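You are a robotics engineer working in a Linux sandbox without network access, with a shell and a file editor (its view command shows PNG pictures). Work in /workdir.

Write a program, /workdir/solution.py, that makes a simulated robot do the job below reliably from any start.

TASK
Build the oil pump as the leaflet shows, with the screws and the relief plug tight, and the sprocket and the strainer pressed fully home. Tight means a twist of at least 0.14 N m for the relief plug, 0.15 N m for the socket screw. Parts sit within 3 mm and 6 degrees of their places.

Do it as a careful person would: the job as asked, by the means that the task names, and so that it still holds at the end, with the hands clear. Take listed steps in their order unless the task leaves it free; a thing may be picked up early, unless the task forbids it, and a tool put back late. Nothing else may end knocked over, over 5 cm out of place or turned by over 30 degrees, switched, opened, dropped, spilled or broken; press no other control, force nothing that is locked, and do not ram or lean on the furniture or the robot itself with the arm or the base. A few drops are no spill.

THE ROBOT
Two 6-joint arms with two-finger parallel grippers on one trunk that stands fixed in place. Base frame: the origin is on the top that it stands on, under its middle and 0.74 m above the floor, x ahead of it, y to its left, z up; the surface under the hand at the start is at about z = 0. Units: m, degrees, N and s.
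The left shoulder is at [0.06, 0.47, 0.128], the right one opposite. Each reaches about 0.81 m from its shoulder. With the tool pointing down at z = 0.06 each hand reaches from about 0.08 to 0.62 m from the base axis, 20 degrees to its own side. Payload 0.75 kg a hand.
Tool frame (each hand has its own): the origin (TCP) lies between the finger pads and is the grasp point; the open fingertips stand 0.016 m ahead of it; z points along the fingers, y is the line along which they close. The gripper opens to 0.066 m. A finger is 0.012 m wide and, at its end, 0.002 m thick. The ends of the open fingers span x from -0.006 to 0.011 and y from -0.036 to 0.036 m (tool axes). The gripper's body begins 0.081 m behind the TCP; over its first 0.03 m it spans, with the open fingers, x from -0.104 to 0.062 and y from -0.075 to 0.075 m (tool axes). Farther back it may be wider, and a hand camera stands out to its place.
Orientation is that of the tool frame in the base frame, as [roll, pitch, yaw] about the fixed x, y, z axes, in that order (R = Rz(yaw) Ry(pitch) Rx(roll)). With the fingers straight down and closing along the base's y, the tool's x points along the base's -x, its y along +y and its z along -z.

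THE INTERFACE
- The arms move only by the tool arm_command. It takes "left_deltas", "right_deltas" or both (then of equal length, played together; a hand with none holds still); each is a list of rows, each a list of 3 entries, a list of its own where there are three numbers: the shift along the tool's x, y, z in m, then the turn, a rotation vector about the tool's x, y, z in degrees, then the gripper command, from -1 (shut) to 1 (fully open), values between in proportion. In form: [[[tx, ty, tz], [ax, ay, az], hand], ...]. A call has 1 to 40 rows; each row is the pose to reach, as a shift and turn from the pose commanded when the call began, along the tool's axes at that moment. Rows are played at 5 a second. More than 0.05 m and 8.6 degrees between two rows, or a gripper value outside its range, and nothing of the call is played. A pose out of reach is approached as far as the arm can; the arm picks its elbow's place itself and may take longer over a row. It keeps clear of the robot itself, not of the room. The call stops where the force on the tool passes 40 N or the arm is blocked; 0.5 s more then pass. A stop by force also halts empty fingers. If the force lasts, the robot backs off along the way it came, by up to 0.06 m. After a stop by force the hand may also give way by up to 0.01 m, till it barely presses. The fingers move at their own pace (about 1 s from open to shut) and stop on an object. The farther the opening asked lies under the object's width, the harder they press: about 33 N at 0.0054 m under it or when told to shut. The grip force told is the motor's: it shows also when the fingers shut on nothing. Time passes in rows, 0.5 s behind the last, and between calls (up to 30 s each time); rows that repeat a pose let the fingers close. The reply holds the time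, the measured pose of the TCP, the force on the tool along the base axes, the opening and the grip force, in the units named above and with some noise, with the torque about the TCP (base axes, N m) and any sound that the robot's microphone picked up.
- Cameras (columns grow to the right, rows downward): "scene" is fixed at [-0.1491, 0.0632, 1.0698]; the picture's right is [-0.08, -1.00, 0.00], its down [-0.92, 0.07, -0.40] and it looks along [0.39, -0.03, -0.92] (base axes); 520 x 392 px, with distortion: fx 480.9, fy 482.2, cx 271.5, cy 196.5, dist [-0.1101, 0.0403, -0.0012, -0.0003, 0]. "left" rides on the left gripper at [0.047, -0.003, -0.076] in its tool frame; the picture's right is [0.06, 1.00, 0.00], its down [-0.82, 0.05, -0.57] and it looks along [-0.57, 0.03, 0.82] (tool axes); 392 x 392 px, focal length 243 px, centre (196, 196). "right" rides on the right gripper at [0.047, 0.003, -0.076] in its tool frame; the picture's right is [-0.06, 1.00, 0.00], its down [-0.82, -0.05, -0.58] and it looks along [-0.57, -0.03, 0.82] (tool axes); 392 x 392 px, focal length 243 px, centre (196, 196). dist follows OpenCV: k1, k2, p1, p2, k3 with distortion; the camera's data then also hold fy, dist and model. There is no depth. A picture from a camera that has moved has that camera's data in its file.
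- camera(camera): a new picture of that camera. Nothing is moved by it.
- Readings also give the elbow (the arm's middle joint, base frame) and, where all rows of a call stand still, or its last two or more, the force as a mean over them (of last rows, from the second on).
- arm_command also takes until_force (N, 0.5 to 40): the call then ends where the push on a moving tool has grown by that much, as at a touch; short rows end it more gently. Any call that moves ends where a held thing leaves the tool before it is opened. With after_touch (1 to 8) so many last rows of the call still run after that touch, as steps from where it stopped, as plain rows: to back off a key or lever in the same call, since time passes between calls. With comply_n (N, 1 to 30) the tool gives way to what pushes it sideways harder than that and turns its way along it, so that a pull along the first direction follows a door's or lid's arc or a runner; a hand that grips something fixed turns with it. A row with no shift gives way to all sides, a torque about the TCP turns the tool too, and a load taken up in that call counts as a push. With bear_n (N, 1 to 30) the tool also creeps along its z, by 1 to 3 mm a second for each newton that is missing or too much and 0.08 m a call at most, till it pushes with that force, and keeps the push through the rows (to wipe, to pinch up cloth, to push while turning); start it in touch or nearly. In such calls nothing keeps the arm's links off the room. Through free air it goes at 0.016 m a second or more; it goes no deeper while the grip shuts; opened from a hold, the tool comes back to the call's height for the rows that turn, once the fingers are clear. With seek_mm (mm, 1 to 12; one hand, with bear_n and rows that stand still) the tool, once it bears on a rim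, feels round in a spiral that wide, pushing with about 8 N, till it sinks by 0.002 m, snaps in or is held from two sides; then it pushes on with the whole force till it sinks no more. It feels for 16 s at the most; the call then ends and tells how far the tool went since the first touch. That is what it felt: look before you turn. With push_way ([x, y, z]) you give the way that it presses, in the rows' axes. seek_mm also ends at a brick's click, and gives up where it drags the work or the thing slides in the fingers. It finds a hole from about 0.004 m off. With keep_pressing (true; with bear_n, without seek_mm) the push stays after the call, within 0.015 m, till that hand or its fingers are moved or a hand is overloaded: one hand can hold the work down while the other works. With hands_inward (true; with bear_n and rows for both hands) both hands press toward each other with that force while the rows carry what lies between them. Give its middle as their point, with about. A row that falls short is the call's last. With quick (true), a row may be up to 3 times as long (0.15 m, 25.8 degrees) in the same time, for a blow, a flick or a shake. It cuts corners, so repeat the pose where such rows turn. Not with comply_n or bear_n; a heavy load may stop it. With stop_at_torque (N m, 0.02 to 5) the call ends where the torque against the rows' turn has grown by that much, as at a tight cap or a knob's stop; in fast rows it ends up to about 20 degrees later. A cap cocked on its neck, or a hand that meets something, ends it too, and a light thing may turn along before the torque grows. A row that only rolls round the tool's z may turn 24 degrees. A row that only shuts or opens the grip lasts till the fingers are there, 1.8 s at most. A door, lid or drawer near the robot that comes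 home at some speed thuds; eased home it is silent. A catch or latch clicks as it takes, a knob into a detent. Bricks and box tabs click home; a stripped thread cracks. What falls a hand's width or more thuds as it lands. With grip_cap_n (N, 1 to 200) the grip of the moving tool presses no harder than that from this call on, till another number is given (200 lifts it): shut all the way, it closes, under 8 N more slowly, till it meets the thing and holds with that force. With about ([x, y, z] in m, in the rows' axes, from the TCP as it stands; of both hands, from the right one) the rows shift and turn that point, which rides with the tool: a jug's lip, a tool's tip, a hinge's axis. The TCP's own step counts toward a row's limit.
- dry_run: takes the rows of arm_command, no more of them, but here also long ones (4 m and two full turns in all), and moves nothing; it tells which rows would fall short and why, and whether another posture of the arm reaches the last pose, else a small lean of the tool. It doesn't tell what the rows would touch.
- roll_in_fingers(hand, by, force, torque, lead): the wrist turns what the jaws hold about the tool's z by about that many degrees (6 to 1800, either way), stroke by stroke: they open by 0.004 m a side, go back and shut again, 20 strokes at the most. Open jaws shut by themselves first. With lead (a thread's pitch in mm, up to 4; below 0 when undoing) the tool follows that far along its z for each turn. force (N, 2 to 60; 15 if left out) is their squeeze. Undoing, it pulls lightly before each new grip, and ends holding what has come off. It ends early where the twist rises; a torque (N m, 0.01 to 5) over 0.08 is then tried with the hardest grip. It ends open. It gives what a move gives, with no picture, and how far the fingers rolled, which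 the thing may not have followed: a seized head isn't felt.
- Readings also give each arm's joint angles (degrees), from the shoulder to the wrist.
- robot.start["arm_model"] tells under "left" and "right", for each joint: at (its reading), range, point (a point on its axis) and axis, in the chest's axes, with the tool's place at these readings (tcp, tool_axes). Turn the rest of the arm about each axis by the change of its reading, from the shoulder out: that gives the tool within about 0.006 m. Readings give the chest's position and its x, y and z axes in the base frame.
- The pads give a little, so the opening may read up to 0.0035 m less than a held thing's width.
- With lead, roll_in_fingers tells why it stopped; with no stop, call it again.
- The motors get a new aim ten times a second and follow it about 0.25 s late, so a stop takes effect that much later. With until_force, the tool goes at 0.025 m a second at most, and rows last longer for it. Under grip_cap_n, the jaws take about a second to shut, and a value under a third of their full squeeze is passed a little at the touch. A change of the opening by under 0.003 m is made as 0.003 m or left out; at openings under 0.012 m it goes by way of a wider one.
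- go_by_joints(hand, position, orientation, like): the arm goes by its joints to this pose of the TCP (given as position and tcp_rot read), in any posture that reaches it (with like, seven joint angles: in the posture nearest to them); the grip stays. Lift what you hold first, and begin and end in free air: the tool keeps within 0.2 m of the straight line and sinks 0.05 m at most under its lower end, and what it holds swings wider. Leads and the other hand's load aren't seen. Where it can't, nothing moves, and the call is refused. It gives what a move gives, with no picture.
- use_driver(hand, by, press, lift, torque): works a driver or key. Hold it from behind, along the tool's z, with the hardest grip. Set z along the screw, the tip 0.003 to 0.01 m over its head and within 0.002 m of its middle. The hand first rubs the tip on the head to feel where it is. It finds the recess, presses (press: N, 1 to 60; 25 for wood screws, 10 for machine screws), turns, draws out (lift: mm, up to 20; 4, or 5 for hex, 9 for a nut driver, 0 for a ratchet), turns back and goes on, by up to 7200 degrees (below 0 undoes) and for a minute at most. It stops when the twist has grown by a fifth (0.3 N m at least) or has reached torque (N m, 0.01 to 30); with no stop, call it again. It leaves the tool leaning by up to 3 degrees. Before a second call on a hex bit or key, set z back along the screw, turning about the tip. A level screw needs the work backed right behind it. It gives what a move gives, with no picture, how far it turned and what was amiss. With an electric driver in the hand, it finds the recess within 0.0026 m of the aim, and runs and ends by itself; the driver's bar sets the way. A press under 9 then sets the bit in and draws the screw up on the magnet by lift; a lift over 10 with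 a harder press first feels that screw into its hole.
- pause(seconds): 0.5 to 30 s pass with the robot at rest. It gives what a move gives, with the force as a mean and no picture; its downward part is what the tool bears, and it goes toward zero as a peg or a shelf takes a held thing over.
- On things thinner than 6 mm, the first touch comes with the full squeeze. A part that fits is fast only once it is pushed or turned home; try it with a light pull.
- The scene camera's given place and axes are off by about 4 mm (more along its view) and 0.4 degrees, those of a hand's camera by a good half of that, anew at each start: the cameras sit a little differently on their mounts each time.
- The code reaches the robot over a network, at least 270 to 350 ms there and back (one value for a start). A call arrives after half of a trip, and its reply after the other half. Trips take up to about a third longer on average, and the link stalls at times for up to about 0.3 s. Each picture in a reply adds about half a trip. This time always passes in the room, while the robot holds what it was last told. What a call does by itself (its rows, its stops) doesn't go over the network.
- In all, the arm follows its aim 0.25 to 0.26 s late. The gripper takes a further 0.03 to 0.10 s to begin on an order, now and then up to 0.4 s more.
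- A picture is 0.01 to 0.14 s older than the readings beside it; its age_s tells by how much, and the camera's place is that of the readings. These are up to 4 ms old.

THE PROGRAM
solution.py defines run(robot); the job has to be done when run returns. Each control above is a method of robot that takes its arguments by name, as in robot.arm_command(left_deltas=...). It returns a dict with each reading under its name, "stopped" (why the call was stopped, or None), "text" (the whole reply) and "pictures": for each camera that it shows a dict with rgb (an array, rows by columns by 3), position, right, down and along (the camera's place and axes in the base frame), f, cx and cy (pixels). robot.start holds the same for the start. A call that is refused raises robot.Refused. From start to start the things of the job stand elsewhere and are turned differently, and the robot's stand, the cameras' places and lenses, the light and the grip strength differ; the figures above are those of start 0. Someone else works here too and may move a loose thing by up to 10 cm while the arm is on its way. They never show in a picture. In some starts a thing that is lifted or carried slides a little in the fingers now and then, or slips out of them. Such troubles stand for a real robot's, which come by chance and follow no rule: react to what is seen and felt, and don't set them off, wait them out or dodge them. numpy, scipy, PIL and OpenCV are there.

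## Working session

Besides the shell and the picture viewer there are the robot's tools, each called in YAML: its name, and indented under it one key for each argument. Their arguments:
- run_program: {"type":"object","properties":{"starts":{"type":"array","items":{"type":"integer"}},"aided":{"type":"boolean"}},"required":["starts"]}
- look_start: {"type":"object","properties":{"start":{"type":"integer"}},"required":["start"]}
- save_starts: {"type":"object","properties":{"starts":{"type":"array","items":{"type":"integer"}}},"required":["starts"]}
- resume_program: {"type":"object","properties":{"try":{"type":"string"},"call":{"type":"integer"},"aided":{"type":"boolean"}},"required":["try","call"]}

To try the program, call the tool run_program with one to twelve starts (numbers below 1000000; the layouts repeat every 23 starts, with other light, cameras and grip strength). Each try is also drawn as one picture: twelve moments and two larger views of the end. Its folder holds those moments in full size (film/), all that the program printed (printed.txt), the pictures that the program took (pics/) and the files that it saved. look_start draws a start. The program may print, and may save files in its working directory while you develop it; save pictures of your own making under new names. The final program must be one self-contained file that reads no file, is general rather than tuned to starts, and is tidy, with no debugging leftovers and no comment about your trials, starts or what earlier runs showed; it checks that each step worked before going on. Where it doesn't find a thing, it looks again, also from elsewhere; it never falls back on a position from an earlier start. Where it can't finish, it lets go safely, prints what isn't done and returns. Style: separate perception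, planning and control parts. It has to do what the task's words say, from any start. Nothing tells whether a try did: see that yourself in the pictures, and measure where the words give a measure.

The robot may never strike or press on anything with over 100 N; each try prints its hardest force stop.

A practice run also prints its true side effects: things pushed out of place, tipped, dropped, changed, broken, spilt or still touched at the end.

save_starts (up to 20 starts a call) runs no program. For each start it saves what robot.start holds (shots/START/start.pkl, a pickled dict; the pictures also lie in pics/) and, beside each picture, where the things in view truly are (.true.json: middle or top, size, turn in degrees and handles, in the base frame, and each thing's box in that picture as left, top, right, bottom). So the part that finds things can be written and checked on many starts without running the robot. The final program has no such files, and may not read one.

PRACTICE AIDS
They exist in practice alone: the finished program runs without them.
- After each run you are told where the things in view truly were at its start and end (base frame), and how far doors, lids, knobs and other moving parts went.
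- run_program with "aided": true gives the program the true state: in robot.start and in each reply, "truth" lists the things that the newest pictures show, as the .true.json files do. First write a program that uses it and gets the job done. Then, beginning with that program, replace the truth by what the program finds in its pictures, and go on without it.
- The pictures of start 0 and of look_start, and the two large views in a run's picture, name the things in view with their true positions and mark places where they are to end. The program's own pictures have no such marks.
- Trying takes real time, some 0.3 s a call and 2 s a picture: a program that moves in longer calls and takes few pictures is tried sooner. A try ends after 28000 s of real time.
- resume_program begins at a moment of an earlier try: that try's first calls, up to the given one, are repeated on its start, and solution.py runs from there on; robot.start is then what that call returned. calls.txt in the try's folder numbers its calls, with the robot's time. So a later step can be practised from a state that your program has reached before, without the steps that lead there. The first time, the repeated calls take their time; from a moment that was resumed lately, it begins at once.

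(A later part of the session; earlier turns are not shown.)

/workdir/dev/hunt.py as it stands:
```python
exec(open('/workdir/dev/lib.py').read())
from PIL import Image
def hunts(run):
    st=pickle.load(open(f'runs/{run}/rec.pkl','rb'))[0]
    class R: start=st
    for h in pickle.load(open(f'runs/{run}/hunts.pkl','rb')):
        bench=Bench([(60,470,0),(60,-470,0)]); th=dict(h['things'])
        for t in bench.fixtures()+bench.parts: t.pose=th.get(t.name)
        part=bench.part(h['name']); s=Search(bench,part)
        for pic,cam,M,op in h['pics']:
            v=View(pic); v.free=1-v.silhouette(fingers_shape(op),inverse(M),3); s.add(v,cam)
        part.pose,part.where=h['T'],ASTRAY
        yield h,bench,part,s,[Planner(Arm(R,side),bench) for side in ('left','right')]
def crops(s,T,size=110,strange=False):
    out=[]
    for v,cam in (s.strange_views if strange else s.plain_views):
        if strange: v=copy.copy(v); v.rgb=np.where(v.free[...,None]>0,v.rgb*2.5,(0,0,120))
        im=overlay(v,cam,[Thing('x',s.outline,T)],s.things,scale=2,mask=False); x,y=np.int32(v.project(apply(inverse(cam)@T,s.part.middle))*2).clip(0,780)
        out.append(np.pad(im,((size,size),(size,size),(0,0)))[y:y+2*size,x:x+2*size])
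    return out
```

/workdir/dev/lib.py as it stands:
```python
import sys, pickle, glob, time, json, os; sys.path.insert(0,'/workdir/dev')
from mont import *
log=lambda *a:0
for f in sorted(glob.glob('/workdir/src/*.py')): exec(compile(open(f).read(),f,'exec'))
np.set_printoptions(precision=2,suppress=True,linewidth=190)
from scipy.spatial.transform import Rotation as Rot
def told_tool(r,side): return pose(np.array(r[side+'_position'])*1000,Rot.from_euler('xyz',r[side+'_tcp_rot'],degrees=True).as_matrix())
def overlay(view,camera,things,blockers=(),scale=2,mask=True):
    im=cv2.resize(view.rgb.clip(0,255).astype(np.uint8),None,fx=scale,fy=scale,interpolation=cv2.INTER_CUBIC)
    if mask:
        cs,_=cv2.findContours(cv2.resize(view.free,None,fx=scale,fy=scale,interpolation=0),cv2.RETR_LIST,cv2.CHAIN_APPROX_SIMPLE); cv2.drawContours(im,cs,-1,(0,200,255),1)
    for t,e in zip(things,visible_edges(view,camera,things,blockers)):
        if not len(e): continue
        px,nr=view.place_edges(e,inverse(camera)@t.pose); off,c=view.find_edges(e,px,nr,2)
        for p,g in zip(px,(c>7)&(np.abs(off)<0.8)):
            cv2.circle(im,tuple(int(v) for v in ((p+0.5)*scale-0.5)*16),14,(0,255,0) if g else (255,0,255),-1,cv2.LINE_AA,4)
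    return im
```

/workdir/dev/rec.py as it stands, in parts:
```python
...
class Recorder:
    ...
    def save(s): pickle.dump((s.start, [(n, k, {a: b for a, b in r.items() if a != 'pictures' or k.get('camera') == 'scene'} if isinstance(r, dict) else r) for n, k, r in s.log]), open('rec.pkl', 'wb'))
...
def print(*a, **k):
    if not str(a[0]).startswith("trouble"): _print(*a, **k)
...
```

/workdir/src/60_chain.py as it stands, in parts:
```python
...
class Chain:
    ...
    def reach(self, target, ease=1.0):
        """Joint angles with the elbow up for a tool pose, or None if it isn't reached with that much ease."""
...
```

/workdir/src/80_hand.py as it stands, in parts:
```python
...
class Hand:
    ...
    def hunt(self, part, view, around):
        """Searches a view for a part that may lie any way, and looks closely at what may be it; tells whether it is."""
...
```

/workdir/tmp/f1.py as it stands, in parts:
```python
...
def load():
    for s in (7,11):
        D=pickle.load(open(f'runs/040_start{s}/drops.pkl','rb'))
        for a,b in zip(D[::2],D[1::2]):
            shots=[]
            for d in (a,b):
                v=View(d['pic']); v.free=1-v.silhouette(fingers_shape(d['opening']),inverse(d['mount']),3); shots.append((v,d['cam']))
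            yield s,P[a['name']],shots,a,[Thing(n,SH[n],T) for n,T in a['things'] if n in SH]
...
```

```bash
cd /workdir && cat src/65_arm.py src/60_chain.py
```

```text
class Trouble(Exception):
    """A step has gone wrong in a way that another try may mend."""


class Friction:
    """Learns how far each joint's aim has to lead it: for its sag, and for a dry friction that grows with its load."""

    def __init__(self):
        self.states = np.array([[0.0] * 6, [0, -0.165, -0.15, -0.55, -0.45, 0],
                                [0.11, 0.14, 0.12, 0.13, 0.17, 0.12], [0, 0.105, 0.1, 0.3, 0.3, 0]]).T
        self.covariance = np.tile(np.diag([0.06, 0.03, 0.08, 0.025]) ** 2, (6, 1, 1))

    @staticmethod
    def causes(loads, ways):
        return np.c_[np.ones(6), loads, ways * np.ones(6), ways * np.abs(loads)]

    def lead(self, loads, ways):
        return (self.states * self.causes(loads, ways)).sum(1)

    def expect_change(self, spread):
        self.covariance[:, 0, 0] += spread ** 2

    def learn(self, lead, loads, moved):
        """A joint that has come to rest in free air trails its aim by all of these."""
        self.expect_change(0.015)
        causes = self.causes(loads, np.sign(moved))
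        for joint in np.flatnonzero(np.abs(moved) > 0.6):
            h, P = causes[joint], self.covariance[joint]
            miss = lead[joint] - h @ self.states[joint]
            variance = h @ P @ h + max(0.17, abs(miss) / 2) ** 2
            self.states[joint] += P @ h * miss / variance
            self.covariance[joint] = P - np.outer(P @ h, h @ P) / variance


class Arm:
    """Moves one arm to true poses, against the friction and the softness of its joints."""

    FULL_OPENING = 66.0
    SHOULDER = 1
    SCATTER = np.array([0.1, 0.1, 0.12, 0.1, 0.1, 0.1])
    STIFFNESS = np.radians([70, 245, 280, 62, 110, 10])

    def __init__(self, robot, side):
        self.robot, self.side, start = robot, side, robot.start
        chest = pose(np.array(start["chest position"]) * 1000, nearest_rotation(np.array(start["chest axes"]).T))
        self.chain = Chain(start["arm_model"][side], chest)
        self.calibration, self.friction = Calibration(self.chain), Friction()
        self.sounds = []
        self.note(start)
        self.aim, self.asked_opening = self.joints, self.FULL_OPENING

    def note(self, reply):
        """Takes in the readings of a reply; the reading of the tool's pose sharpens those of the joints."""
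        def reading(name):
            return np.array(reply[f"{self.side}_{name}"], float)

        self.read = pose(reading("position") * 1000, from_angles(*reading("tcp_rot")))
        joints = reading("joint angles")[Chain.JOINTS]
        J, miss = self.chain.jacobian(joints), difference(self.read, self.chain.place(joints)[0])
        self.joints = joints + np.linalg.solve(J.T @ J + 0.5 * np.eye(6), J.T @ miss)
        self.opening = float(reading("opening")) * 1000
        self.force = reading("ft_force")  #DEV
        self.sounds.append(str(reply.get("heard", "")))
        self.twist, self.reply = -reading("torque") @ self.read[:3, 2], reply

    def has_heard(self, sound):
        return any(sound in heard for heard in self.sounds)

    def tool(self):
        return self.calibration.predict(self.joints)[0]

    def aim_for(self, joints, ways=0):
        return joints + self.friction.lead(self.chain.gravity_loads(joints), ways)

    def relax(self):
        """Sets the aim to where the joints are, so that the arm pushes on nothing."""
        self.aim = self.aim_for(self.joints)
        T = self.chain.place(self.aim)[0]
        try:
            self.note(self.robot.go_by_joints(hand=self.side, position=(T[:3, 3] / 1000).tolist(),
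                                              orientation=to_angles(T[:3, :3]).tolist(),
                                              like=np.insert(self.aim, 2, 0.0).tolist()))
        except self.robot.Refused:
            self.note(self.robot.pause(seconds=0.5))

    def command(self, steps, **options):
        """Plays rows, given as poses from the commanded one; a call that is cut short leaves the arm relaxed."""
        grip = 2 * self.asked_opening / self.FULL_OPENING - 1
        rows = [[(shift / 1000).tolist(), turn.tolist(), grip] for shift, turn in steps]
        self.note(self.robot.arm_command(**{self.side + "_deltas": rows}, **options))
        self.stop = self.reply["stopped"]
        if not self.stop and "out of reach" in self.reply["text"]:
            self.stop = "a pose is out of its reach"
        if not self.stop and "bear_n" not in options and np.abs(self.aim - self.joints).max() > 8:
            self.stop = "it is far from its aim"
        dev_command(self, options)  #DEV
        if self.stop:
            self.relax()
        return not self.stop

    def play(self, aims, **options):
        """Commands these joint angles, one set to a row."""
        while aims:
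            back, steps = inverse(self.chain.place(self.aim)[0]), []
            for aim in aims[:40]:
                step = back @ self.chain.place(aim)[0]
                if np.abs(aim - self.aim).sum() > 170 and np.linalg.norm(rotation_vector(step[:3, :3])) > 140:
                    break
                steps.append((step[:3, 3], rotation_vector(step[:3, :3])))
            self.aim, aims = aims[len(steps) - 1], aims[len(steps):]
            if not self.command(steps, **options):
                raise Trouble(f"the {self.side} arm was stopped: {self.stop}")

    def rows_to(self, last, aim, stride):
        """Even steps from one aim to another, none longer than the stride or than a row may turn."""
        count = 1
        while True:
            aims = np.linspace(last, aim, count + 1)
            poses = [self.chain.place(a)[0] for a in aims]
            steps = np.array([difference(b, a) for a, b in zip(poses, poses[1:])]).reshape(-1, 2, 3)
            over = max((np.linalg.norm(steps, axis=2) / (stride, 7.5)).max(), np.abs(aims[1] - aims[0]).max() / 12)
            if over <= 1:
                return list(aims[1:])
            count = int(np.ceil(count * over))

    def follow(self, *legs, stride=40.0, free=True, extra=0.0):
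        """Goes along legs, each a list of joint readings; it takes up the joints' slack first and rests after each."""
        aims, here = [self.aim], self.joints
        for leg in legs:
            for index, there in enumerate(leg):
                moved = there - here
                ways = np.clip(moved / 0.05, -1, 1)
                if index == 0 and np.abs(moved).max() > 1:
                    aims += self.rows_to(aims[-1], self.aim_for(here, ways), 40.0)
                aims += self.rows_to(aims[-1], self.aim_for(there, ways) + ways * extra, stride)
                here = there
            aims += aims[-1:] * 2
        self.play(aims[1:] + [self.aim_for(here)])
        if free:
            self.friction.learn(aims[-1] - self.joints, self.chain.gravity_loads(self.joints), moved)
            if np.abs(self.joints - here).max() > 1.2:
                log("    off its aim", self.joints - here)  #DEV
                self.relax()

    def admits(self, tool, opening):
        """Asks the robot whether it lets the fingers, so far open, come to a true pose and a little nearer its foot."""
        outward = (tool[:3, 3] - self.chain.points[1]) * (1, 1, 0)
        if np.linalg.norm(outward) > 230:
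            return True
        high = self.chain.reach(shifted(tool, 60 * UP + 40 * unit(outward)), ease=0)
        goal = None if high is None else self.calibration.joints_for(shifted(tool, -4 * unit(outward)), high)
        if goal is None:
            return False
        if abs(self.asked_opening - opening) > 1:
            self.grip(opening)
        back = inverse(self.chain.place(self.aim)[0])
        steps = [back @ self.chain.place(aim)[0] for aim in (*np.linspace(self.aim, high, 7)[1:], goal)]
        rows = [[(step[:3, 3] / 1000).tolist(), rotation_vector(step[:3, :3]).tolist(), 1] for step in steps]
        log("    dry", to_angles(tool[:3, :3]), self.robot.dry_run(**{self.side + "_deltas": rows})["text"][:110])  #DEV
        return f"{len(rows)} (row" not in self.robot.dry_run(**{self.side + "_deltas": rows})["text"]

    def straight(self, start, end, near):
        """Joint readings along a straight line between true poses, or None if it leaves the arm's reach."""
        path = []
        for T in between(start, end, int(np.linalg.norm(end[:3, 3] - start[:3, 3]) / 25) + 1):
            near = self.calibration.joints_for(T, near)
            if near is None:
                return None
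            path.append(near)
        return path

    def move(self, target, stride=12.0, free=True):
        """Goes straight to a true pose nearby."""
        path = self.straight(self.tool(), target, self.joints)
        if path is None:
            raise Trouble(f"the {self.side} arm can't reach")
        self.follow(path, stride=stride, free=free)

    def grip(self, opening, **options):
        self.asked_opening = min(opening, self.FULL_OPENING)
        self.play([self.aim] * 2, **options)

    def dip_way(self, point):
        """How a point of the tool moves for each mm that the shoulder alone raises it, and the turn for that."""
        motion = lever(self.tool()[:3, :3] @ point)[:3] @ self.chain.jacobian(self.joints)[:, self.SHOULDER]
        return motion / motion[2], np.eye(6)[self.SHOULDER] / motion[2]

    def dip(self, point, depth):
        """Lowers a point of the tool by the shoulder alone, which leaves no sideways scatter; a stop just ends it."""
        with contextlib.suppress(Trouble):
            self.follow([self.joints - depth * self.dip_way(point)[1]], stride=4.0, free=False)

    def correction(self, miss, point, tolerance):
        """The change of joints that best makes up for a miss at a point of the tool, moving few of them."""
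        J = lever(self.tool()[:3, :3] @ point) @ self.chain.jacobian(self.joints) / tolerance[:, None]
        miss, options = miss / tolerance, []
        for used in list(itertools.product((0, 1), repeat=6))[1:]:
            change = np.linalg.lstsq(J * used, miss, rcond=None)[0] * used
            options.append((np.sum((J @ change - miss) ** 2) + 0.5 * np.sum((J * self.SCATTER * used) ** 2), change))
        return min(options, key=lambda option: option[0])[1]

    def line_up(self, target, point, heights, sideways, turn=0.6, tries=8):
        """Brings a point of the tool to where a dip of the shoulder takes it to its place in the target pose.

        It ends between the two heights over that place, and gives the miss that is left.
        """
        tolerance, extra = np.array([sideways, sideways, 0.8, 0.6, 0.6, turn]), np.zeros(6)
        for attempt in range(tries + 1):
            tool, way = self.tool(), self.dip_way(point)[0]
            miss = np.r_[apply(target, point) - apply(tool, point), difference(target, tool)[3:]]
            inside = heights[0] <= -miss[2] <= heights[1]
            miss[:3] += way * (-miss[2] if inside else np.mean(heights))
            near = np.hypot(*miss[:2]) < sideways * (1 + 0.5 * attempt / tries)
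            if attempt == tries or (inside and near and (np.abs(miss[3:]) < 1.5 * tolerance[3:]).all()):
                log("    line_up", attempt, miss)  #DEV
                return np.linalg.norm(miss[:3])
            before, change = self.joints, self.correction(miss, point, tolerance)
            self.follow([before + change], free=False, extra=extra)
            DEV.setdefault('lu', []).append((self.side, attempt, before, change, extra, self.joints, miss))  #DEV
            short = np.abs(change) - (self.joints - before) * np.sign(change)
            extra = np.where(change == 0, extra, (extra + 0.5 * short.clip(-0.25, 0.25)).clip(-0.3, 0.6))

    def press(self, target, force, point):
        """Goes on to a true pose with a push straight down; each joint is led by as much as it will give."""
        goal = self.calibration.joints_for(target, self.joints)
        if goal is None:
            raise Trouble(f"the {self.side} arm can't reach")
        J = lever(target[:3, :3] @ point)[:3] @ self.chain.jacobian(goal)
        give = np.degrees(J.T @ (-force * UP)) / 1000 / self.STIFFNESS
        aim = self.aim_for(goal, 0.5 * np.clip((goal - self.joints) / 0.3, -1, 1)) + give
        self.play(self.rows_to(self.aim, aim, 5.0) + [aim] * 3)
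        dev_press(self, give)  #DEV

    def press_on(self, target, force, point):
        """Presses toward a true pose a few mm at a time, for as long as the tool gets on and nothing snaps."""
        while True:
            before = self.tool()[2, 3]
            left = max(0, before - 4 - target[2, 3])
            self.press(shifted(target, UP * left), force, point)
            if left == 0 or self.tool()[2, 3] > before - 2 or self.has_heard("snap"):
                return

    def sink(self, target):
        """Goes down to a true pose in short moves, for as long as the tool gets on."""
        while True:
            left = max(0, self.tool()[2, 3] - 13 - target[2, 3])
            self.move(shifted(target, UP * left), 4.0, free=False)
            if left == 0 or self.tool()[2, 3] > target[2, 3] + left + 6:
                return

    def ease(self):
        """Takes a push back by degrees."""
        self.play(self.rows_to(self.aim, self.aim_for(self.joints), 10.0))

    def bear(self, force, seek=None, turns=(0.0, 0.0)):
        """Pushes straight down, feeling round for a hole or turning about the upright if asked; then relaxes."""
        down = -self.tool()[2, :3]
        options = {"bear_n": force, **({"seek_mm": seek} if seek else {})}
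        if down[2] < 0.999:
            options["push_way"] = down.tolist()
        if self.command([(np.zeros(3), down * turn) for turn in turns], **options):
            self.relax()

    def roll(self, angle, step=22.0, **options):
        """Turns the wrist alone, clockwise as seen from behind; tells whether it went all the way."""
        count = int(np.ceil(abs(angle) / step))
        self.aim = self.aim + angle * self.chain.clockwise
        turns = np.r_[np.arange(1, count + 1), count] / count * angle
        return self.command([(np.zeros(3), UP * turn) for turn in turns], **options)


# ---------------------------------------------------------------------------------------------------------
# Control: the arm's kinematics, and what the cameras teach about its errors
# ---------------------------------------------------------------------------------------------------------

class Chain:
    """The six joints of one arm, from the model that the robot tells."""

    JOINTS = [0, 1, 3, 4, 5, 6]

    def __init__(self, model, chest):
        self.at = np.array(model["at"], float)[self.JOINTS]
        self.limits = np.array(model["range"], float)[self.JOINTS]
        self.points = apply(chest, np.array(model["point"])[self.JOINTS] * 1000)
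        self.axes = unit(np.array(model["axis"], float)[self.JOINTS]) @ chest[:3, :3].T
        self.tool = chest @ pose(np.array(model["tcp"]) * 1000, nearest_rotation(np.array(model["tool_axes"]).T))
        self.clockwise = np.eye(6)[5] * np.sign(self.axes[5] @ self.tool[:3, 2])

    def place(self, joints):
        """The tool's pose, and a point and the axis of each joint."""
        T, points, axes = np.eye(4), [], []
        for point, axis, turn in zip(self.points, self.axes, joints - self.at):
            points.append(apply(T, point))
            axes.append(T[:3, :3] @ axis)
            R = rotation(axis * turn)
            T = T @ pose(point - R @ point, R)
        return T @ self.tool, np.array(points), np.array(axes)

    def forearm(self, joints):
        pivots = self.place(joints)[1]
        return np.linspace(pivots[2], pivots[4], 5)

    def jacobian(self, joints):
        tool, points, axes = self.place(joints)
        return np.vstack([np.radians(np.cross(axes, tool[:3, 3] - points)).T, axes.T])

    def solve(self, target, joints):
        """Joint angles near the given ones for a tool pose, or None if it is out of reach."""
        for _ in range(40):
            miss = difference(target, self.place(joints)[0])
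            if np.abs(miss).max() < 0.002:
                return joints
            J = self.jacobian(joints)
            step = np.linalg.solve(J.T @ J + 1e-4 * np.eye(6), J.T @ miss)
            joints = joints + step * min(1.0, 20 / np.abs(step).max())
        return None

    def reach(self, target, ease=1.0):
        """Joint angles with the elbow up for a tool pose, or None if it isn't reached with that much ease."""
        wrist = apply(target @ inverse(self.tool), self.points[4]) - self.points[1]
        span = np.linalg.norm(self.points[2] - self.points[1]) + np.linalg.norm(self.points[4] - self.points[2])
        if np.linalg.norm(wrist) > (0.99 - 0.025 * ease) * span:
            return None
        bearing = np.degrees(np.arctan2(wrist[1], wrist[0]))
        joints = np.array([bearing * np.sign(self.axes[0, 2]), 0.0, 90.0, 0.0, 90.0, 0.0])
        seed = self.place(joints)[0]
        joints += self.clockwise * yaw_of(inverse(seed) @ target)
        joints = self.solve(target, joints)
        if joints is None:
            return None
        joints[5] = wrapped(joints[5])
        return joints if self.is_easy(joints, ease) else None

    def is_easy(self, joints, ease=1.0):
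        return abs(joints[3]) < 95 - 10 * ease and joints[4] > 12 + 8 * ease and self.allows(joints, 1 + 6 * ease)

    def allows(self, joints, margin=3):
        return ((joints > self.limits[:, 0] + margin) & (joints < self.limits[:, 1] - margin)).all()

    def gravity_loads(self, joints):
        """The turning effect of the arm's own weight on each joint, in rough N m."""
        tool, points, axes = self.place(joints)
        masses = ((1, (points[1] + points[2]) / 2, 0.8), (2, points[3], 0.7), (4, apply(tool, (-10, 0, -105)), 0.7))
        loads = np.zeros(6)
        for last, centre, mass in masses:
            loads[:last + 1] -= 0.0098 * mass * (np.cross(centre - points, UP) * axes).sum(1)[:last + 1]
        return loads
```

```bash
cd /workdir && cat src/56_search.py; awk '$1>=1130 && $1<=1257' runs/066_start145/log.txt | grep -E '!' | cut -c1-420
```

```text
def strangeness(view, camera, things):
    """A view that is bright where the colour is not that of the bench, the plate or the tray that should show there."""
    known, grounds = view.free == 0, []
    for thing in things:
        in_camera, plain = inverse(camera) @ thing.pose, thing.shape.plain
        known |= view.silhouette(thing.shape, in_camera, 1, slice(plain, None)) > 0
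        grounds.append(view.silhouette(thing.shape, in_camera, 0, slice(plain)) > 0)
    red, green, blue = np.moveaxis(np.log(view.smooth + 12), 2, 0)
    colour, least = np.dstack([red - green, blue - green, green]), np.full(known.shape, 9.0)
    for ground in grounds + [~np.any(grounds, axis=0)]:
        if (ground & ~known).sum() > 50:
            usual = np.median(colour[ground & ~known], axis=0)
            like = np.float32(ground & ~known & (np.linalg.norm((colour - usual) * (1, 1, 0.25), axis=2) < 0.2))
            sums = cv2.GaussianBlur(np.dstack([colour * like[..., None], like]), (0, 0), 20) + 0.02 * np.r_[usual, 1]
            off = colour - sums[..., :3] / sums[..., 3:]
            strange = np.linalg.norm(off[..., :2], axis=2) / (0.1 + 0.35 * np.linalg.norm(usual[:2]))
            strange += np.maximum(off[..., 2] - 0.1, 0) / 0.4 + np.maximum(-off[..., 2] - 0.6, 0) / 0.6
            least = np.where(cv2.dilate(np.uint8(ground), np.ones((7, 7))), np.minimum(least, strange), least)
    grain = cv2.erode(cv2.GaussianBlur(np.abs(green - cv2.GaussianBlur(green, (0, 0), 1.5)), (0, 0), 1.5), np.ones((7, 7)))
    on_bench = cv2.erode(np.uint8(~np.any(grounds, axis=0) & ~known), np.ones((7, 7)))
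    least += on_bench * np.maximum(grain / np.median(grain) - 3, 0) / 3
    patches = cv2.morphologyEx(np.float32(np.clip((least - 0.35) / 0.8, 0, 1) * ~known), cv2.MORPH_OPEN, np.ones((3, 3)))
    result = copy.copy(view)
    result.rgb, result.free = np.dstack([100 * patches] * 3), np.uint8(~known)
    result.smooth = cv2.GaussianBlur(result.rgb, (0, 0), 0.8)
    return result


class Search:
    """Finds a part that may lie any way, in one view or several: by its patch of strange colour and by its marks."""

    LEVEL, LEANING = (1.5, 1.5, 0.1, 0.05, 0.05, 3.0), (2.0, 2.0, 1.5, 4.0, 4.0, 4.0)

    def __init__(self, bench, part):
        self.part, self.marks = part, part.marks or part.shape
        self.patch, self.outline = Outline(self.marks, BRIGHT, 1), Outline(self.marks, ANY, 0)
        self.things = [t for t in bench.obstacles() if t is not part]
        self.ground, self.others = Room(bench.supports()), Room([p for p in bench.standing() if p is not part])
        self.seat = bench.seat_of(part) if part.seat else None
        self.plain_views, self.strange_views = [], []

    def add(self, view, camera):
        self.plain_views.append((view, camera))
        self.strange_views.append((strangeness(view, camera, self.things), camera))

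    def rests(self, tilts, grain):
        shape, rests = self.part.shape, []
        for tilt in tilts:
            span = 360 if tilt % 180 else self.part.symmetry
            radius = np.linalg.norm(apply(resting(shape, tilt, 0), shape.corners())[:, :2], axis=1).max()
            turns = np.linspace(0, span, int(np.radians(span) * radius / (2 * grain)) + 1, endpoint=False)
            spins = np.arange(4) * self.part.symmetry / 4 if tilt % 180 and self.part.marks else (0,)
            rests += [resting(shape, tilt, turn) @ flat_pose(0, 0, 0, spin) for turn in turns for spin in spins]
        return rests

    def filled(self, shape, T):
        """How much stranger the part's patch is than what lies round it."""
        scores = []
        for view, camera in self.strange_views:
            inner, border, outer = (view.silhouette(shape, inverse(camera) @ T, margin) for margin in (0, 1, 4))
            inside, around = (view.rgb[mask * view.free > 0, 0] / 100 for mask in (inner, outer - border))
            scores.append(inside.sum() / max(len(inside), 0.6 * inner.sum(), 1) - (around.mean() if len(around) else 1))
        return np.mean(scores)

    def shown(self, shape, T, least):
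        """Which share of a shape's edges shows, counted against at least so many."""
        fits = [Fit(view, camera, [Thing("sought", shape, T)], blockers=self.things).run((2,))
                for view, camera in self.plain_views]
        return np.mean([fit.count() / max(fit.expected["sought"], least) for fit in fits])

    def score(self, T, shows=None):
        """How well the part shows at this pose, or as much of it as is given."""
        marked = self.shown(self.marks, T, 60 if self.part.marks else 130)
        return max(self.filled(shows or self.patch, T), marked) + 0.4 * marked + 0.2 * self.shown(self.outline, T, 30)

    def afloat(self, T):
        """How far the part is from resting on something at this pose."""
        corners = apply(T, self.part.shape.corners())
        return max(10 * abs(self.ground.gaps(corners, np.full(len(corners), 10.0)).min()) - 1, 0)

    def fit(self, views, shape, start, spread):
        thing, to_middle = Thing("sought", shape, start), lever(start[:3, :3] @ self.part.middle)
        for reach in (6, 4, 3, 2):
            thing.information = to_middle.T @ information_of(spread) @ to_middle
            for view, camera in views:
                fit = Fit(view, camera, [thing], None, [thing], self.things).run((reach,))
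                thing.pose, thing.information = fit.pose_of(thing), np.linalg.inv(fit.covariance_of(thing))
        return thing.pose

    def poses_near(self, point, reach, grain, leaning=False):
        """Where the part may be: (score, pose), best first. Leaning poses are tried if asked, and count for less.

        What shows in the place of another part is taken to be that one.
        """
        places = self.ground.onto_tops(grid_over(point[:2] + np.outer((-1, 1), (reach, reach)), grain))
        places, found = places[in_sight(*self.plain_views[0], places, ())], []
        ways = [(self.strange_views, self.patch, self.part.rests),
                (self.plain_views, self.marks, self.part.rests if self.part.marks and leaning else (0,))]
        for (views, shape, tilts), lift in itertools.product(ways, (0, 7) if leaning else (0,)):
            rests = self.rests(tilts, grain)
            for start in likely_poses(views, shape, places + UP * lift, rests, grain, 5) if len(places) else []:
                for spread in [self.LEVEL] * (lift == 0) + [self.LEANING] * leaning:
                    T = self.fit(views, shape, start, spread)
                    found.append((self.score(T) - 0.05 * self.afloat(T) - 0.07 * (spread is self.LEANING), T))
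        if self.seat is not None and np.abs(self.seat[:2, 3] - point[:2]).max() < reach:
            found += self.poses_in_seat(leaning)
        found = [(score, T) for score, T in found if self.others.is_open(apply(T, [self.part.middle]))[0]]
        return sorted(found, key=lambda item: -item[0])

    def poses_in_seat(self, leaning):
        """Scored poses of a part that has fallen back into its hole in the tray, where it has some play."""
        depth = TRAY_TOP - self.seat[2, 3]
        shows, pivot = self.patch.above(depth), pose(UP * depth / 2)
        found = [(self.score(self.seat @ rest, shows), self.seat @ rest) for rest in self.rests((0,), 0.6)]
        upright = max(found, key=lambda item: item[0])[1]
        if self.part.marks:
            upright = self.fit(self.plain_views, self.marks, upright, self.LEVEL)
            found.append((self.score(upright, shows) + 0.05, upright))
        for lean, way in itertools.product((7, 13) if leaning else (), range(0, 360, 30)):
            T = upright @ pivot @ pose(R=rotation(lean * heading(way))) @ inverse(pivot)
            found.append((self.score(T, shows) - 0.1, T))
        return found

    def groove_contrast(self, T):
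        """How much the groove stands out from the wall: it is bright on a part that stands, else bright or dark."""
        contrast = 0.0
        for view, camera in self.plain_views:
            eye = apply(inverse(T), camera[:3, 3])
            bearings = np.degrees(np.arctan2(eye[1], eye[0])) + np.arange(-45, 46, 9)
            wall = np.array([self.part.width / 2 * heading(bearing) + UP * self.part.groove for bearing in bearings])
            bands = (view.project(apply(inverse(camera) @ T, wall + UP * z)) for z in (-4, 0, 4))
            under, on, over = (view.colours(band).mean() for band in bands)
            contrast += on - (under + over) / 2
        return contrast if abs(T[2, 2]) > 0.7 else abs(contrast)

    def right_way_round(self, T):
        """This pose, or the one with the ends swapped if the part's groove shows better in that."""
        swapped = T @ pose(2 * self.part.middle, rotation((180, 0, 0)))
        return max((T, swapped), key=self.groove_contrast) if self.part.groove else T


class Sweep:
    """Where a missing part may still be: each point of the bench has a chance, which falls when a picture shows it."""

    REACH = 150
    ROUND_A_PART = list(itertools.product((-14, 14), (-14, 14), (12,)))

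    def __init__(self, bench, part):
        self.blockers = [t for t in bench.obstacles() if t is not part]
        self.points = Room(bench.supports() if part.where == LOST else []).onto_tops(grid_over(WORKSPACE, 20))
        room = Room(self.blockers)
        for offset in self.ROUND_A_PART:
            self.points = self.points[room.is_open(self.points + offset)]
        self.chances = self.nearness(bench.body.pose[:3, 3], (200, 450))
        if part.pose is not None:
            self.chances += 50 * self.nearness(part.pose[:3, 3], 80)
        self.turns, self.dead_ends = itertools.cycle((0, 45, -45)), []

    def nearness(self, point, spread):
        return np.exp(-0.5 * (((self.points - point)[:, :2] / spread) ** 2).sum(1))

    def note_seen(self, view, camera, around=0, reach=np.inf):
        """Takes in a picture that is searched for the part, all over or within reach of a place."""
        seen = np.abs(self.points - around)[:, :2].max(1) < reach
        for offset in self.ROUND_A_PART:
            near = self.points[seen] + offset
            free = view.is_free(view.project(apply(inverse(camera), near)))
            seen[seen] = free & in_sight(view, camera, near, self.blockers)
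        self.chances[seen] *= 0.15

    def next_place(self):
        """The middle of the likeliest neighbourhood; it loses some chance even if it can't be seen."""
        place = max(self.points, key=lambda point: self.chances @ self.nearness(point, 45))
        self.chances *= 1 - 0.6 * self.nearness(place, 45)
        return place

    def failures_at(self, point):
        """How often what shows here has led to nothing."""
        return sum(np.linalg.norm(point - end) < 20 for end in self.dead_ends)


1133   2530     ! left {} a pose is out of its reach left hand out of reach, approached as far as the arm can: row 4 (row 4: the arm would meet the robot's body; short by 0.009 m and 2.0 degrees)
1167   2644     ! left {} a pose is out of its reach left hand out of reach, approached as far as the arm can: row 14 (row 14: the arm would meet the robot's body; short by 0.007 m and 4.0 degrees)
1199   2764     ! left {} a pose is out of its reach left hand out of reach, approached as far as the arm can: row 6 (row 6: the arm would meet the robot's body; short by 0.008 m and 4.0 degrees)
1247   2921     ! left {} a pose is out of its reach left hand out of reach, approached as far as the arm can: row 7 (row 7: the arm would meet the robot's body; short by 0.004 m and 2.0 degrees)
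1250   2925     ! left {} a pose is out of its reach left hand out of reach, approached as far as the arm can: row 1 (row 1: the arm would meet the robot's body; short by 0.008 m and 1.0 degrees)
1253   2929     ! left {} a pose is out of its reach left hand out of reach, approached as far as the arm can: row 1 (row 1: the arm would meet the robot's body; short by 0.008 m and 1.0 degrees)
1256   2934     ! left {} a pose is out of its reach left hand out of reach, approached as far as the arm can: row 1 (row 1: the arm would meet the robot's body; short by 0.007 m and 1.0 degrees)
```

```bash
cd /workdir && cat > tmp/o1.py <<'E'
import pickle,glob,sys,numpy as np,re
np.set_printoptions(precision=0,suppress=True,linewidth=200)
for f in sorted(glob.glob('runs/06[2-6]*/rec.pkl')+glob.glob('runs/05[1-7]*/rec.pkl')):
    try: st,L=pickle.load(open(f,'rb'))
    except Exception as e: continue
    last=-10
    for i,(n,k,r) in enumerate(L):
        if n=='arm_command' and isinstance(r,dict) and 'out of reach' in r['text']:
            s='left' if 'left_deltas' in k else 'right'
            t=re.search(r'out of reach[^\n]*',r['text']).group(0)[46:170]
            if i-last>3:
                p=next(l[2] for l in L[i-1::-1] if isinstance(l[2],dict) and s+'_position' in l[2])
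                print(f[5:-8],i,s[0],len(k[s+'_deltas']),np.array(p[s+'_position'])*1000,'->',np.array(r[s+'_position'])*1000,np.array(r[s+'_tcp_rot']),t)
            last=i
E
python tmp/o1.py | cut -c1-250
```

```text
051_start34 152 l 17 [207.  70. 152.] -> [ 80. 339.  94.] [180. -48.  81.] : row 14 (row 14: the arm would meet the robot's body; short by 0.014 m and 0.0 degrees)
052_start53 1105 l 33 [206. 217.  90.] -> [144. 363.  93.] [-179.  -40.   96.] : row 30 (row 30: the arm would meet the robot's body; short by 0.007 m and 0.0 degrees)
052_start53 1133 l 20 [144. 354.  86.] -> [156. 363.  92.] [179. -40. 155.] : row 17 (row 17: the arm would meet the robot's body; short by 0.004 m and 0.0 degrees)
052_start53 1148 r 23 [ 217. -382.  136.] -> [ 151. -398.  100.] [-176.  -35. -147.] : row 19 (row 19: the arm would meet the robot's body; short by 0.005 m and 0.0 degrees)
052_start53 1300 l 23 [115. 333. 148.] -> [144. 365.  95.] [-179.  -40.   97.] : row 20 (row 20: the arm would meet the robot's body; short by 0.008 m and 0.0 degrees)
052_start53 1312 l 20 [144. 354.  86.] -> [155. 362.  91.] [179. -40. 154.] : row 17 (row 17: the arm would meet the robot's body; short by 0.004 m and 0.0 degrees)
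052_start53 1326 l 20 [145. 356.  89.] -> [156. 363.  92.] [179. -40. 154.] : row 17 (row 17: the arm would meet the robot's body; short by 0.004 m and 0.0 degrees)
052_start53 1341 r 23 [ 220. -382.  138.] -> [ 149. -395.  100.] [-176.  -34. -145.] : row 19 (row 19: the arm would meet the robot's body; short by 0.005 m and 0.0 degrees)
052_start53 1387 l 20 [146. 359.  89.] -> [155. 366.  95.] [179. -40. 156.] : row 17 (row 17: the arm would meet the robot's body; short by 0.007 m and 0.0 degrees)
052_start53 1412 l 20 [145. 359.  87.] -> [156. 366.  92.] [179. -40. 156.] : row 17 (row 17: the arm would meet the robot's body; short by 0.006 m and 0.0 degrees)
066_start145 1132 l 7 [223. 369. 143.] -> [166. 388.  87.] [180. -39. 133.] : row 4 (row 4: the arm would meet the robot's body; short by 0.009 m and 2.0 degrees)
066_start145 1166 l 17 [205. 538. 126.] -> [178. 405.  84.] [-180.  -40.  144.] : row 14 (row 14: the arm would meet the robot's body; short by 0.007 m and 4.0 degrees)
066_start145 1198 l 9 [196. 340. 138.] -> [167. 386.  87.] [-179.  -38.  130.] : row 6 (row 6: the arm would meet the robot's body; short by 0.008 m and 4.0 degrees)
066_start145 1246 l 12 [-111.   60.  111.] -> [-115.   61.  114.] [176.  -2. 113.] : row 7 (row 7: the arm would meet the robot's body; short by 0.004 m and 2.0 degrees)
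066_start145 1251 l 13 [-115.   60.  114.] -> [-115.   60.  114.] [176.  -2. 113.] : row 1 (row 1: the arm would meet the robot's body; short by 0.008 m and 1.0 degrees)
066_start145 1256 l 13 [-115.   60.  114.] -> [-115.   60.  114.] [176.  -2. 113.] : row 1 (row 1: the arm would meet the robot's body; short by 0.008 m and 1.0 degrees)
066_start145 1261 l 13 [-115.   60.  113.] -> [-115.   60.  113.] [176.  -2. 113.] : row 1 (row 1: the arm would meet the robot's body; short by 0.007 m and 1.0 degrees)
066_start145 1266 l 13 [-115.   60.  113.] -> [-115.   60.  113.] [176.  -2. 113.] : row 1 (row 1: the arm would meet the robot's body; short by 0.008 m and 1.0 degrees)
066_start145 1271 l 13 [-115.   60.  113.] -> [-115.   60.  113.] [176.  -2. 113.] : row 1 (row 1: the arm would meet the robot's body; short by 0.008 m and 1.0 degrees)
066_start145 1276 l 13 [-115.   60.  113.] -> [-115.   60.  113.] [176.  -2. 113.] : row 1 (row 1: the arm would meet the robot's body; short by 0.008 m and 1.0 degrees)
066_start145 1281 l 13 [-115.   60.  113.] -> [-115.   60.  113.] [176.  -2. 113.] : row 1 (row 1: the arm would meet the robot's body; short by 0.008 m and 1.0 degrees)
066_start145 1286 l 13 [-115.   60.  113.] -> [-115.   60.  113.] [176.  -2. 113.] : row 1 (row 1: the arm would meet the robot's body; short by 0.007 m and 1.0 degrees)
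066_start145 1291 l 13 [-115.   60.  112.] -> [-115.   60.  112.] [176.  -2. 113.] : row 1 (row 1: the arm would meet the robot's body; short by 0.007 m and 1.0 degrees)
066_start145 1296 l 13 [-115.   60.  112.] -> [-115.   60.  112.] [176.  -2. 113.] : row 1 (row 1: the arm would meet the robot's body; short by 0.008 m and 1.0 degrees)
066_start145 1301 l 13 [-115.   60.  112.] -> [-115.   60.  112.] [176.  -2. 113.] : row 1 (row 1: the arm would meet the robot's body; short by 0.008 m and 1.0 degrees)
066_start145 1306 l 13 [-115.   60.  112.] -> [-115.   60.  112.] [176.  -2. 113.] : row 1 (row 1: the arm would meet the robot's body; short by 0.008 m and 1.0 degrees)
066_start145 1311 l 13 [-115.   60.  112.] -> [-115.   60.  112.] [176.  -2. 113.] : row 1 (row 1: the arm would meet the robot's body; short by 0.008 m and 1.0 degrees)
066_start145 1316 l 13 [-115.   60.  112.] -> [-115.   60.  112.] [176.  -2. 113.] : row 1 (row 1: the arm would meet the robot's body; short by 0.008 m and 1.0 degrees)
066_start145 1321 l 13 [-115.   60.  112.] -> [-115.   60.  112.] [176.  -2. 113.] : row 1 (row 1: the arm would meet the robot's body; short by 0.007 m and 1.0 degrees)
```

```bash
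cd /workdir && cat src/30_things.py | sed -n 60,187p; grep -n "class Room" -A62 src/20_shape.py
```

```text
def idler_gear_shape():
    return with_teeth(Shape(), 0).hole(0, 0, 5.95, 23.6)


def idler_gear_marks():
    s, outline = Shape().cylinder(0, 0, 18.3, 0, 23.6), toothed(9, [(11.95, 2.8), (15.5, 2.7), (18.6, 1.4)])
    for z in (-0.6, 23.6):
        s.edge(outline, z, ANY, 0, count=63).hole(0, 0, 5.95, z, 30)
    return s.ribs(outline[np.linalg.norm(outline, axis=1) > 18], 1, 23, 14)


def dowel_shape():
    s = Shape().turned((3, 0), (4, 1.1), (4, 22.9), (3, 24)).wall(0, 0, 3.9, 3, 22, ANY, 0)
    return s.ring(0, 0, 3.6, 22.9, ANY, 0, 16, shows=FAR_SIDE).ring(0, 0, 3.9, 0.7, ANY, 0, 16)


def piston_shape():
    s = Shape().cylinder(0, 0, 7, 0, 22).ring(0, 0, 7.1, 21.3, BRIGHT, 1).ring(0, 0, 7, 0.5, ANY, 0)
    return s.ring(0, 0, 7, 5.2, ANY, 0).ring(0, 0, 7, 7.3, ANY, 0)


def spring_shape():
    return Shape().cylinder(0, 0, 6, 0, 21).ring(0, 0, 5.9, 20.5, GREEN, 1, shows=FAR_SIDE).wall(0, 0, 6.1, 12, 20, GREEN, 1)


def plug_shape():
    head = arc(0, 0, 13.8, count=7)
    s = Shape().cylinder(0, 0, 7, 0, 6).ring(0, 0, 7, 0.3, ANY, 0)
    return s.prism(head, 6, 19).edge(head, 18.9, BRIGHT, 1, count=48)


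def plug_marks():
    head = arc(0, 0, 13.8, count=7)
    s = Shape().cylinder(0, 0, 7, 0, 6).prism(head, 6, 19).ring(0, 0, 6.7, -0.6, ANY, 0, 80).ribs(head[1:], 7, 18, 9)
    return s.edge(head, 18.9, ANY, 0, count=60).edge(head, 6, ANY, 0, count=60)


def cover_shape():
    rib = np.array([(-3.1, 2), (-3.1, -41), (3.1, -41), (3.1, 2)])
    s = Shape().prism(rectangle(42, 58, 12), 0, 9.2).edge(rectangle(41.9, 57.6, 11.9), 9.2, BRIGHT, 1, count=150)
    for x, y in SCREWS_AT:
        s.hole(x, y, 4.5, 9.2, 16)
    for x, y in DOWELS_AT:
        s.hole(x, y, 4.3, 9.2, 16)
    s.cylinder(*SHAFT_AT, 13.6, 9.2, 26.7).ring(*SHAFT_AT, 13.6, 26.6, BRIGHT, 1, 30).hole(*SHAFT_AT, 6.2, 26.6)
    return s.prism(rib, 9.2, 18.3).edge(rib, 18.3, BRIGHT, 1, count=30).edge(rib, 9.2, BRIGHT, -1, count=30)


def screw_shape():
    s = Shape().turned((3.2, 0), (3.9, 0.8), (3.9, 20)).turned((6.5, 20), (6.5, 27.4), (5.9, 28))
    return s.ring(0, 0, 3.9, 0.7, ANY, 0, 16).ring(0, 0, 6.5, 27.5, BRIGHT, 1).hole(0, 0, 3.1, 27.5, 12)


def seal_shape():
    return Shape().cylinder(0, 0, 12, 0, 9).ring(0, 0, 12.3, 6.5, RED, 1, 30).ring(0, 0, 5.9, 6.5, RED, -1)


def sprocket_shape():
    s, teeth = Shape().cylinder(0, 0, 24, 0, 6), toothed(18, [(23.3, 3.1), (25.6, 2.1), (27.4, 0.9)])
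    s.edge(teeth, 5.7, ANY, 0, count=108, shows=FAR_SIDE).edge(teeth, 0.3, ANY, 0, count=108, shows=NEAR_SIDE)
    return s.cylinder(0, 0, 12.8, 6, 18).ring(0, 0, 12.8, 17.6, BRIGHT, 1, shows=NEAR_SIDE).hole(0, 0, 6.05, 17.6)


def strainer_shape():
    s = Shape().turned((7, 0), (8, 1), (8, 58)).turned((11, 14), (11, 16)).turned((8, 56), (25, 68), (25, 80))
    s.wall(0, 0, 7.9, 22, 54, ANY, 0).ring(0, 0, 11, 15.6, BRIGHT, 1)
    return s.ring(0, 0, 25.1, 80, BRIGHT, 1, 48).ring(0, 0, 25, 67.8, ANY, 0, 48)


def key_shape():
    return Shape().cylinder(0, 0, 5, 0, 106).prism(rectangle(9, 40), 104, 125)


def leaflet_shape():
    """The leaflet on its stand, from the middle of its lower edge, leaning back along x."""
    s = Shape().hull([(x, y, z) for x, z in ((0, 0), (147, 266), (195, 0)) for y in (-210, 210)])
    for side in (1, -1):
        s.line((0, 210 * side, 0), (147, 210 * side, 266), (0, side, 0), BRIGHT, 1, 40)
    s.line((0, -210, 0), (0, 210, 0), (-1, 0, 0), BRIGHT, 1, 60)
    return s.line((147, -210, 266), (147, 210, 266), unit(np.array([147, 0, 266])), BRIGHT, 1, 40)


def trunk_shape(shoulders, girth):
    """The robot's mast, and the feet of its arms with this radius over their plates."""
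    s = Shape().cylinder(0, 0, 55, 0, 80).cylinder(0, 0, 35, 0, 900)
    for x, y, _ in shoulders:
        s.cylinder(x, y, 97, 0, 12).cylinder(x, y, girth, 0, 195)
    return s


FINGER_SECTIONS = np.array([(16, 3.5, 0, 2.2), (14, 7.8, 0.2, 3.6), (-18, 15, 3.4, 17), (-46, 27, 6.5, 24),
                            (-56, 28, 7, 29), (-81, 24, 7, 29)])
FINGERTIP = np.array([0.0, 0.0, 16.0])
GRIPPER_BOXES = [((-22, -78, -115), (22, 78, -81)), ((-120, -22, -150), (-60, 22, -100)),
                 ((38, -14, -90), (62, 14, -70)), ((-35, -35, -230), (35, 35, -120))]


def gripper_points(opening):
    """Points all over the fingers and the gripper's body, in the tool's frame."""
    depths = np.r_[16, 14:-82:-6]
    half, inner, outer = (np.interp(-depths, -FINGER_SECTIONS[:, 0], FINGER_SECTIONS[:, k]) for k in (1, 2, 3))
    fingers = [np.c_[half * across, side * (opening / 2 + face), depths]
               for across in (-1, -0.5, 0, 0.5, 1) for face in (inner, outer) for side in (1, -1)]
    return np.vstack(fingers + [box_surface(low, high, 14) for low, high in GRIPPER_BOXES])


def fingers_shape(opening):
    """The fingers in the tool's frame."""
    s = Shape()
    for side in (1, -1):
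        for first, last in ((0, 2), (2, 3), (3, 5)):
            s.hull([(x, side * (opening / 2 + y), z) for z, half, inner, outer in FINGER_SECTIONS[first:last + 1]
                    for x in (-half, half) for y in (inner, outer)])
    return s


def finger_edges(opening):
    """The edges of the fingers that the hand's camera sees."""
    s = Shape()
    for side in (1, -1):
        for a, b, outward, count in (((7.73, 3.44, 14), (14.31, 16.93, -18), (1, 0, 0.3), 40),
                                     ((-3.13, 0.26, 14), (-20.89, 5.19, -35), (0, -side, 0), 50),
                                     ((2.2, 0.08, 16.23), (-2.2, 0.08, 16.23), (0, -side, 0), 8)):
            s.line(*(np.array([a, b]) + (0, opening / 2, 0)) * (1, side, 1), outward, BRIGHT, -1, count)
    return s


148:class Room:
149-    """Things as convex solids in the base frame, filled in under what overhangs."""
150-
151-    def __init__(self, things):
152-        self.planes, lows, highs = [], [], []
153-        for thing in things:
154-            for points, _ in thing.shape.solids:
155-                points = apply(thing.pose, points)
156-                points, planes = Shape().hull(np.vstack([points, points * (1, 1, 0) - UP])).solids[0]
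157-                self.planes.append(planes[planes[:, 2] > -0.99])
158-                lows.append(points.min(0))
159-                highs.append(points.max(0))
160-        self.lows, self.highs = np.array(lows), np.array(highs)
161-
162-    def onto_tops(self, places):
163-        """Points of the bench, raised onto what stands there."""
164-        places = places.copy()
165-        for planes in self.planes:
166-            tops = planes[planes[:, 2] > 0.1]
167-            raised = np.c_[places[:, :2], (-(places[:, :2] @ tops[:, :2].T + tops[:, 3]) / tops[:, 2]).min(1)]
168-            over = ((raised @ planes[:, :3].T + planes[:, 3]).max(1) < 0.01) & (raised[:, 2] > places[:, 2])
169-            places[over] = raised[over]
170-        return places
171-
172-    def is_open(self, points):
173-        """Which of the points have nothing over them."""
174-        return self.onto_tops(points)[:, 2] == points[:, 2]
175-
176-    def gaps(self, points, margins, floor=0.0):
177-        """The gap to the bench and to each solid that is near, in multiples of the points' margins."""
178-        gaps, reach = [((points[:, 2] - floor) / margins).min()], 2 * margins[:, None]
179-        low, high = points - reach, points + reach
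180-        for k in np.flatnonzero(((self.highs > low.min(0)) & (self.lows < high.max(0))).all(1)):
181-            near = ((self.highs[k] > low) & (self.lows[k] < high)).all(1)
182-            if near.any():
183-                planes = self.planes[k]
184-                gaps.append(((points[near] @ planes[:, :3].T + planes[:, 3]).max(1) / margins[near]).min())
185-        return np.array(gaps)
186-
187-
```

```bash
cd /workdir && cat tmp/h6.py; cat tmp/h2.py; head -3 tmp/h_066.txt; wc -l tmp/h_066.txt; python - <<'E'
import pickle
H=pickle.load(open('runs/066_start145/hunts.pkl','rb'))
print([(i,h['name']) for i,h in enumerate(H)])
E
```

```text
exec(open('/workdir/dev/hunt.py').read())
from multiprocessing import Pool
def one(a):
    run,k=a.split(':')
    for i,(h,bench,part,s,pl) in enumerate(hunts(run)):
        if i!=int(k): continue
        t0=time.time(); f=s.poses_near(apply(h['rough'],part.middle),24,1.5,leaning=True); T=s.right_way_round(f[0][1])
        t=min(h['truth'],key=lambda t:np.linalg.norm(np.array(t['centre'])*1000-apply(h['shift']@T,part.middle)))
        txt=f"{a} {part.name} true {t['tilt']} err {np.linalg.norm(np.array(t['centre'])*1000-apply(h['shift']@T,part.middle)):.1f} {time.time()-t0:.0f}s "+' '.join(f"{sc:.2f}/{tilt_of(T):.0f}/{np.degrees(np.arctan2(T[1,2],T[0,2]))%360:.0f}(f{s.filled(s.patch,T):.2f},m{s.shown(s.marks,T,60):.2f})" for sc,T in f[:5])
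        s.outline=s.marks; cr=crops(s,T,80); cr+= [np.zeros_like(cr[0])]*(3-len(cr)); return txt,np.hstack(cr)
with Pool(2) as p: res=p.map(one,sys.argv[1:],1)
for t,_ in res: print(t)
ims=[i for _,i in res]; ims+=[np.zeros_like(ims[0])]*(-len(ims)%3)
Image.fromarray(np.vstack([np.hstack(ims[k:k+3]) for k in range(0,len(ims),3)])).save('tmp/a.png')
exec(open('/workdir/dev/hunt.py').read())
from multiprocessing import Pool
def one(run):
    out=[]
    try:
      for k,(h,bench,part,s,pl) in enumerate(hunts(run)):
        if not h['truth']: continue
        r=apply(h['shift']@h['rough'],part.middle); t=min(h['truth'],key=lambda t:np.linalg.norm(np.array(t['centre'])*1000-r))
        tc=apply(inverse(h['shift']),np.array(t['centre'])*1000)
        if np.linalg.norm(tc-apply(h['rough'],part.middle))>22: continue
        if any(np.linalg.norm(apply(p.pose,p.middle)-tc)<5 for p in bench.parts if p is not part and p.pose is not None): continue
        t0=time.time(); f=s.poses_near(apply(h['rough'],part.middle),24,1.5,leaning=True)
        if not f: continue
        sc,T=f[0]; T=s.right_way_round(T); tl=tilt_of(T); dt=abs(tl-t['tilt'])
        if part.reversible: dt=min(dt,abs(180-tl-t['tilt']))
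        out.append((run,k,part.name,round(sc,2),round(float(np.linalg.norm(apply(T,part.middle)-tc)),1),round(tl),t['tilt'],round(dt),tc.round(),round(time.time()-t0,1),T))
    except Exception as e: print(run,repr(e)[:80])
    return out
runs=[f.split('/')[1] for f in sorted(glob.glob('runs/*/hunts.pkl'))]
with Pool(int(os.environ.get('N',4))) as p: res=sum(p.map(one,runs,1),[])
pickle.dump(res,open(sys.argv[1],'wb'))
bad=[r for r in res if r[3]<0.55 or r[4]>3.2 or r[7]>15]
print(len(res),len(bad))
for r in bad: print(*r[:-1])
158 11
042_start10 1 relief plug 1.11 5.3 0 180 180 [ 274. -226.   11.] 36.4
042_start11 1 screw 2 0.91 3.3 81 81 0 [ -14. -189.    5.] 4.4
12 tmp/h_066.txt
[(0, 'relief plug'), (1, 'relief plug'), (2, 'relief plug'), (3, 'relief plug'), (4, 'relief plug'), (5, 'relief plug'), (6, 'relief plug'), (7, 'strainer'), (8, 'strainer'), (9, 'strainer'), (10, 'strainer'), (11, 'strainer'), (12, 'strainer'), (13, 'strainer'), (14, 'strainer'), (15, 'strainer'), (16, 'strainer'), (17, 'strainer'), (18, 'strainer'), (19, 'strainer'), (20, 'strainer'), (21, 'strainer')]
```

```bash
cd /workdir && cat tmp/h_066.txt; cat dev/hunt.py; cat > tmp/h7.py <<'E'
exec(open('/workdir/dev/hunt.py').read())
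run=sys.argv[1]; rows=[]
for i,(h,bench,part,s,pl) in enumerate(hunts(run)):
    if str(i) not in sys.argv[2:]: continue
    ims=[np.uint8(v.rgb.clip(0,255)) for v,c in s.plain_views]; ims+=[np.zeros_like(ims[0])]*(3-len(ims))
    st=[np.uint8((v.rgb*2.5).clip(0,255)) for v,c in s.strange_views]; st+=[np.zeros_like(ims[0])]*(3-len(st))
    rows.append(cv2.resize(np.hstack(ims+st),None,fx=0.7,fy=0.7,interpolation=cv2.INTER_AREA))
Image.fromarray(np.vstack(rows)).save('tmp/a.png')
E
OMP_NUM_THREADS=1 python tmp/h7.py 066_start145 7 9 11
```

```text
158 11
042_start10 1 relief plug 1.11 5.3 0 180 180 [ 274. -226.   11.] 36.4
042_start11 1 screw 2 0.91 3.3 81 81 0 [ -14. -189.    5.] 4.4
047_start1 0 screw 1 0.4 1.0 0 0 0 [ 202. -105.   18.] 5.3
052_start46 0 idler gear 1.01 3.3 90 90 0 [268. 461.  18.] 12.6
052_start47 0 dowel 1 1.0 12.2 90 90 0 [196. 289.  19.] 3.0
052_start47 1 dowel 1 1.26 13.7 0 180 0 [ 74. 121.  12.] 2.6
052_start47 2 relief plug 1.4 11.9 0 0 0 [ 225. -178.   19.] 18.9
052_start56 0 drive gear 0.88 3.8 90 88 2 [329. 258.  19.] 7.1
057_start75 1 relief spring 0.96 10.4 0 0 0 [ 273. -136.   15.] 3.2
064_start117 5 screw 4 0.92 3.5 81 81 0 [ 122. -245.    5.] 4.7
064_start130 4 relief spring 0.8 2.5 17 36 19 [ 183. -135.   12.] 1.8
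exec(open('/workdir/dev/lib.py').read())
from PIL import Image
def hunts(run):
    st=pickle.load(open(f'runs/{run}/rec.pkl','rb'))[0]
    class R: start=st
    for h in pickle.load(open(f'runs/{run}/hunts.pkl','rb')):
        bench=Bench([(60,470,0),(60,-470,0)]); th=dict(h['things'])
        for t in bench.fixtures()+bench.parts: t.pose=th.get(t.name)
        part=bench.part(h['name']); s=Search(bench,part)
        for pic,cam,M,op in h['pics']:
            v=View(pic); v.free=1-v.silhouette(fingers_shape(op),inverse(M),3); s.add(v,cam)
        part.pose,part.where=h['T'],ASTRAY
        yield h,bench,part,s,[Planner(Arm(R,side),bench) for side in ('left','right')]
def crops(s,T,size=110,strange=False):
    out=[]
    for v,cam in (s.strange_views if strange else s.plain_views):
        if strange: v=copy.copy(v); v.rgb=np.where(v.free[...,None]>0,v.rgb*2.5,(0,0,120))
        im=overlay(v,cam,[Thing('x',s.outline,T)],s.things,scale=2,mask=False); x,y=np.int32(v.project(apply(inverse(cam)@T,s.part.middle))*2).clip(0,780)
        out.append(np.pad(im,((size,size),(size,size),(0,0)))[y:y+2*size,x:x+2*size])
    return out
```

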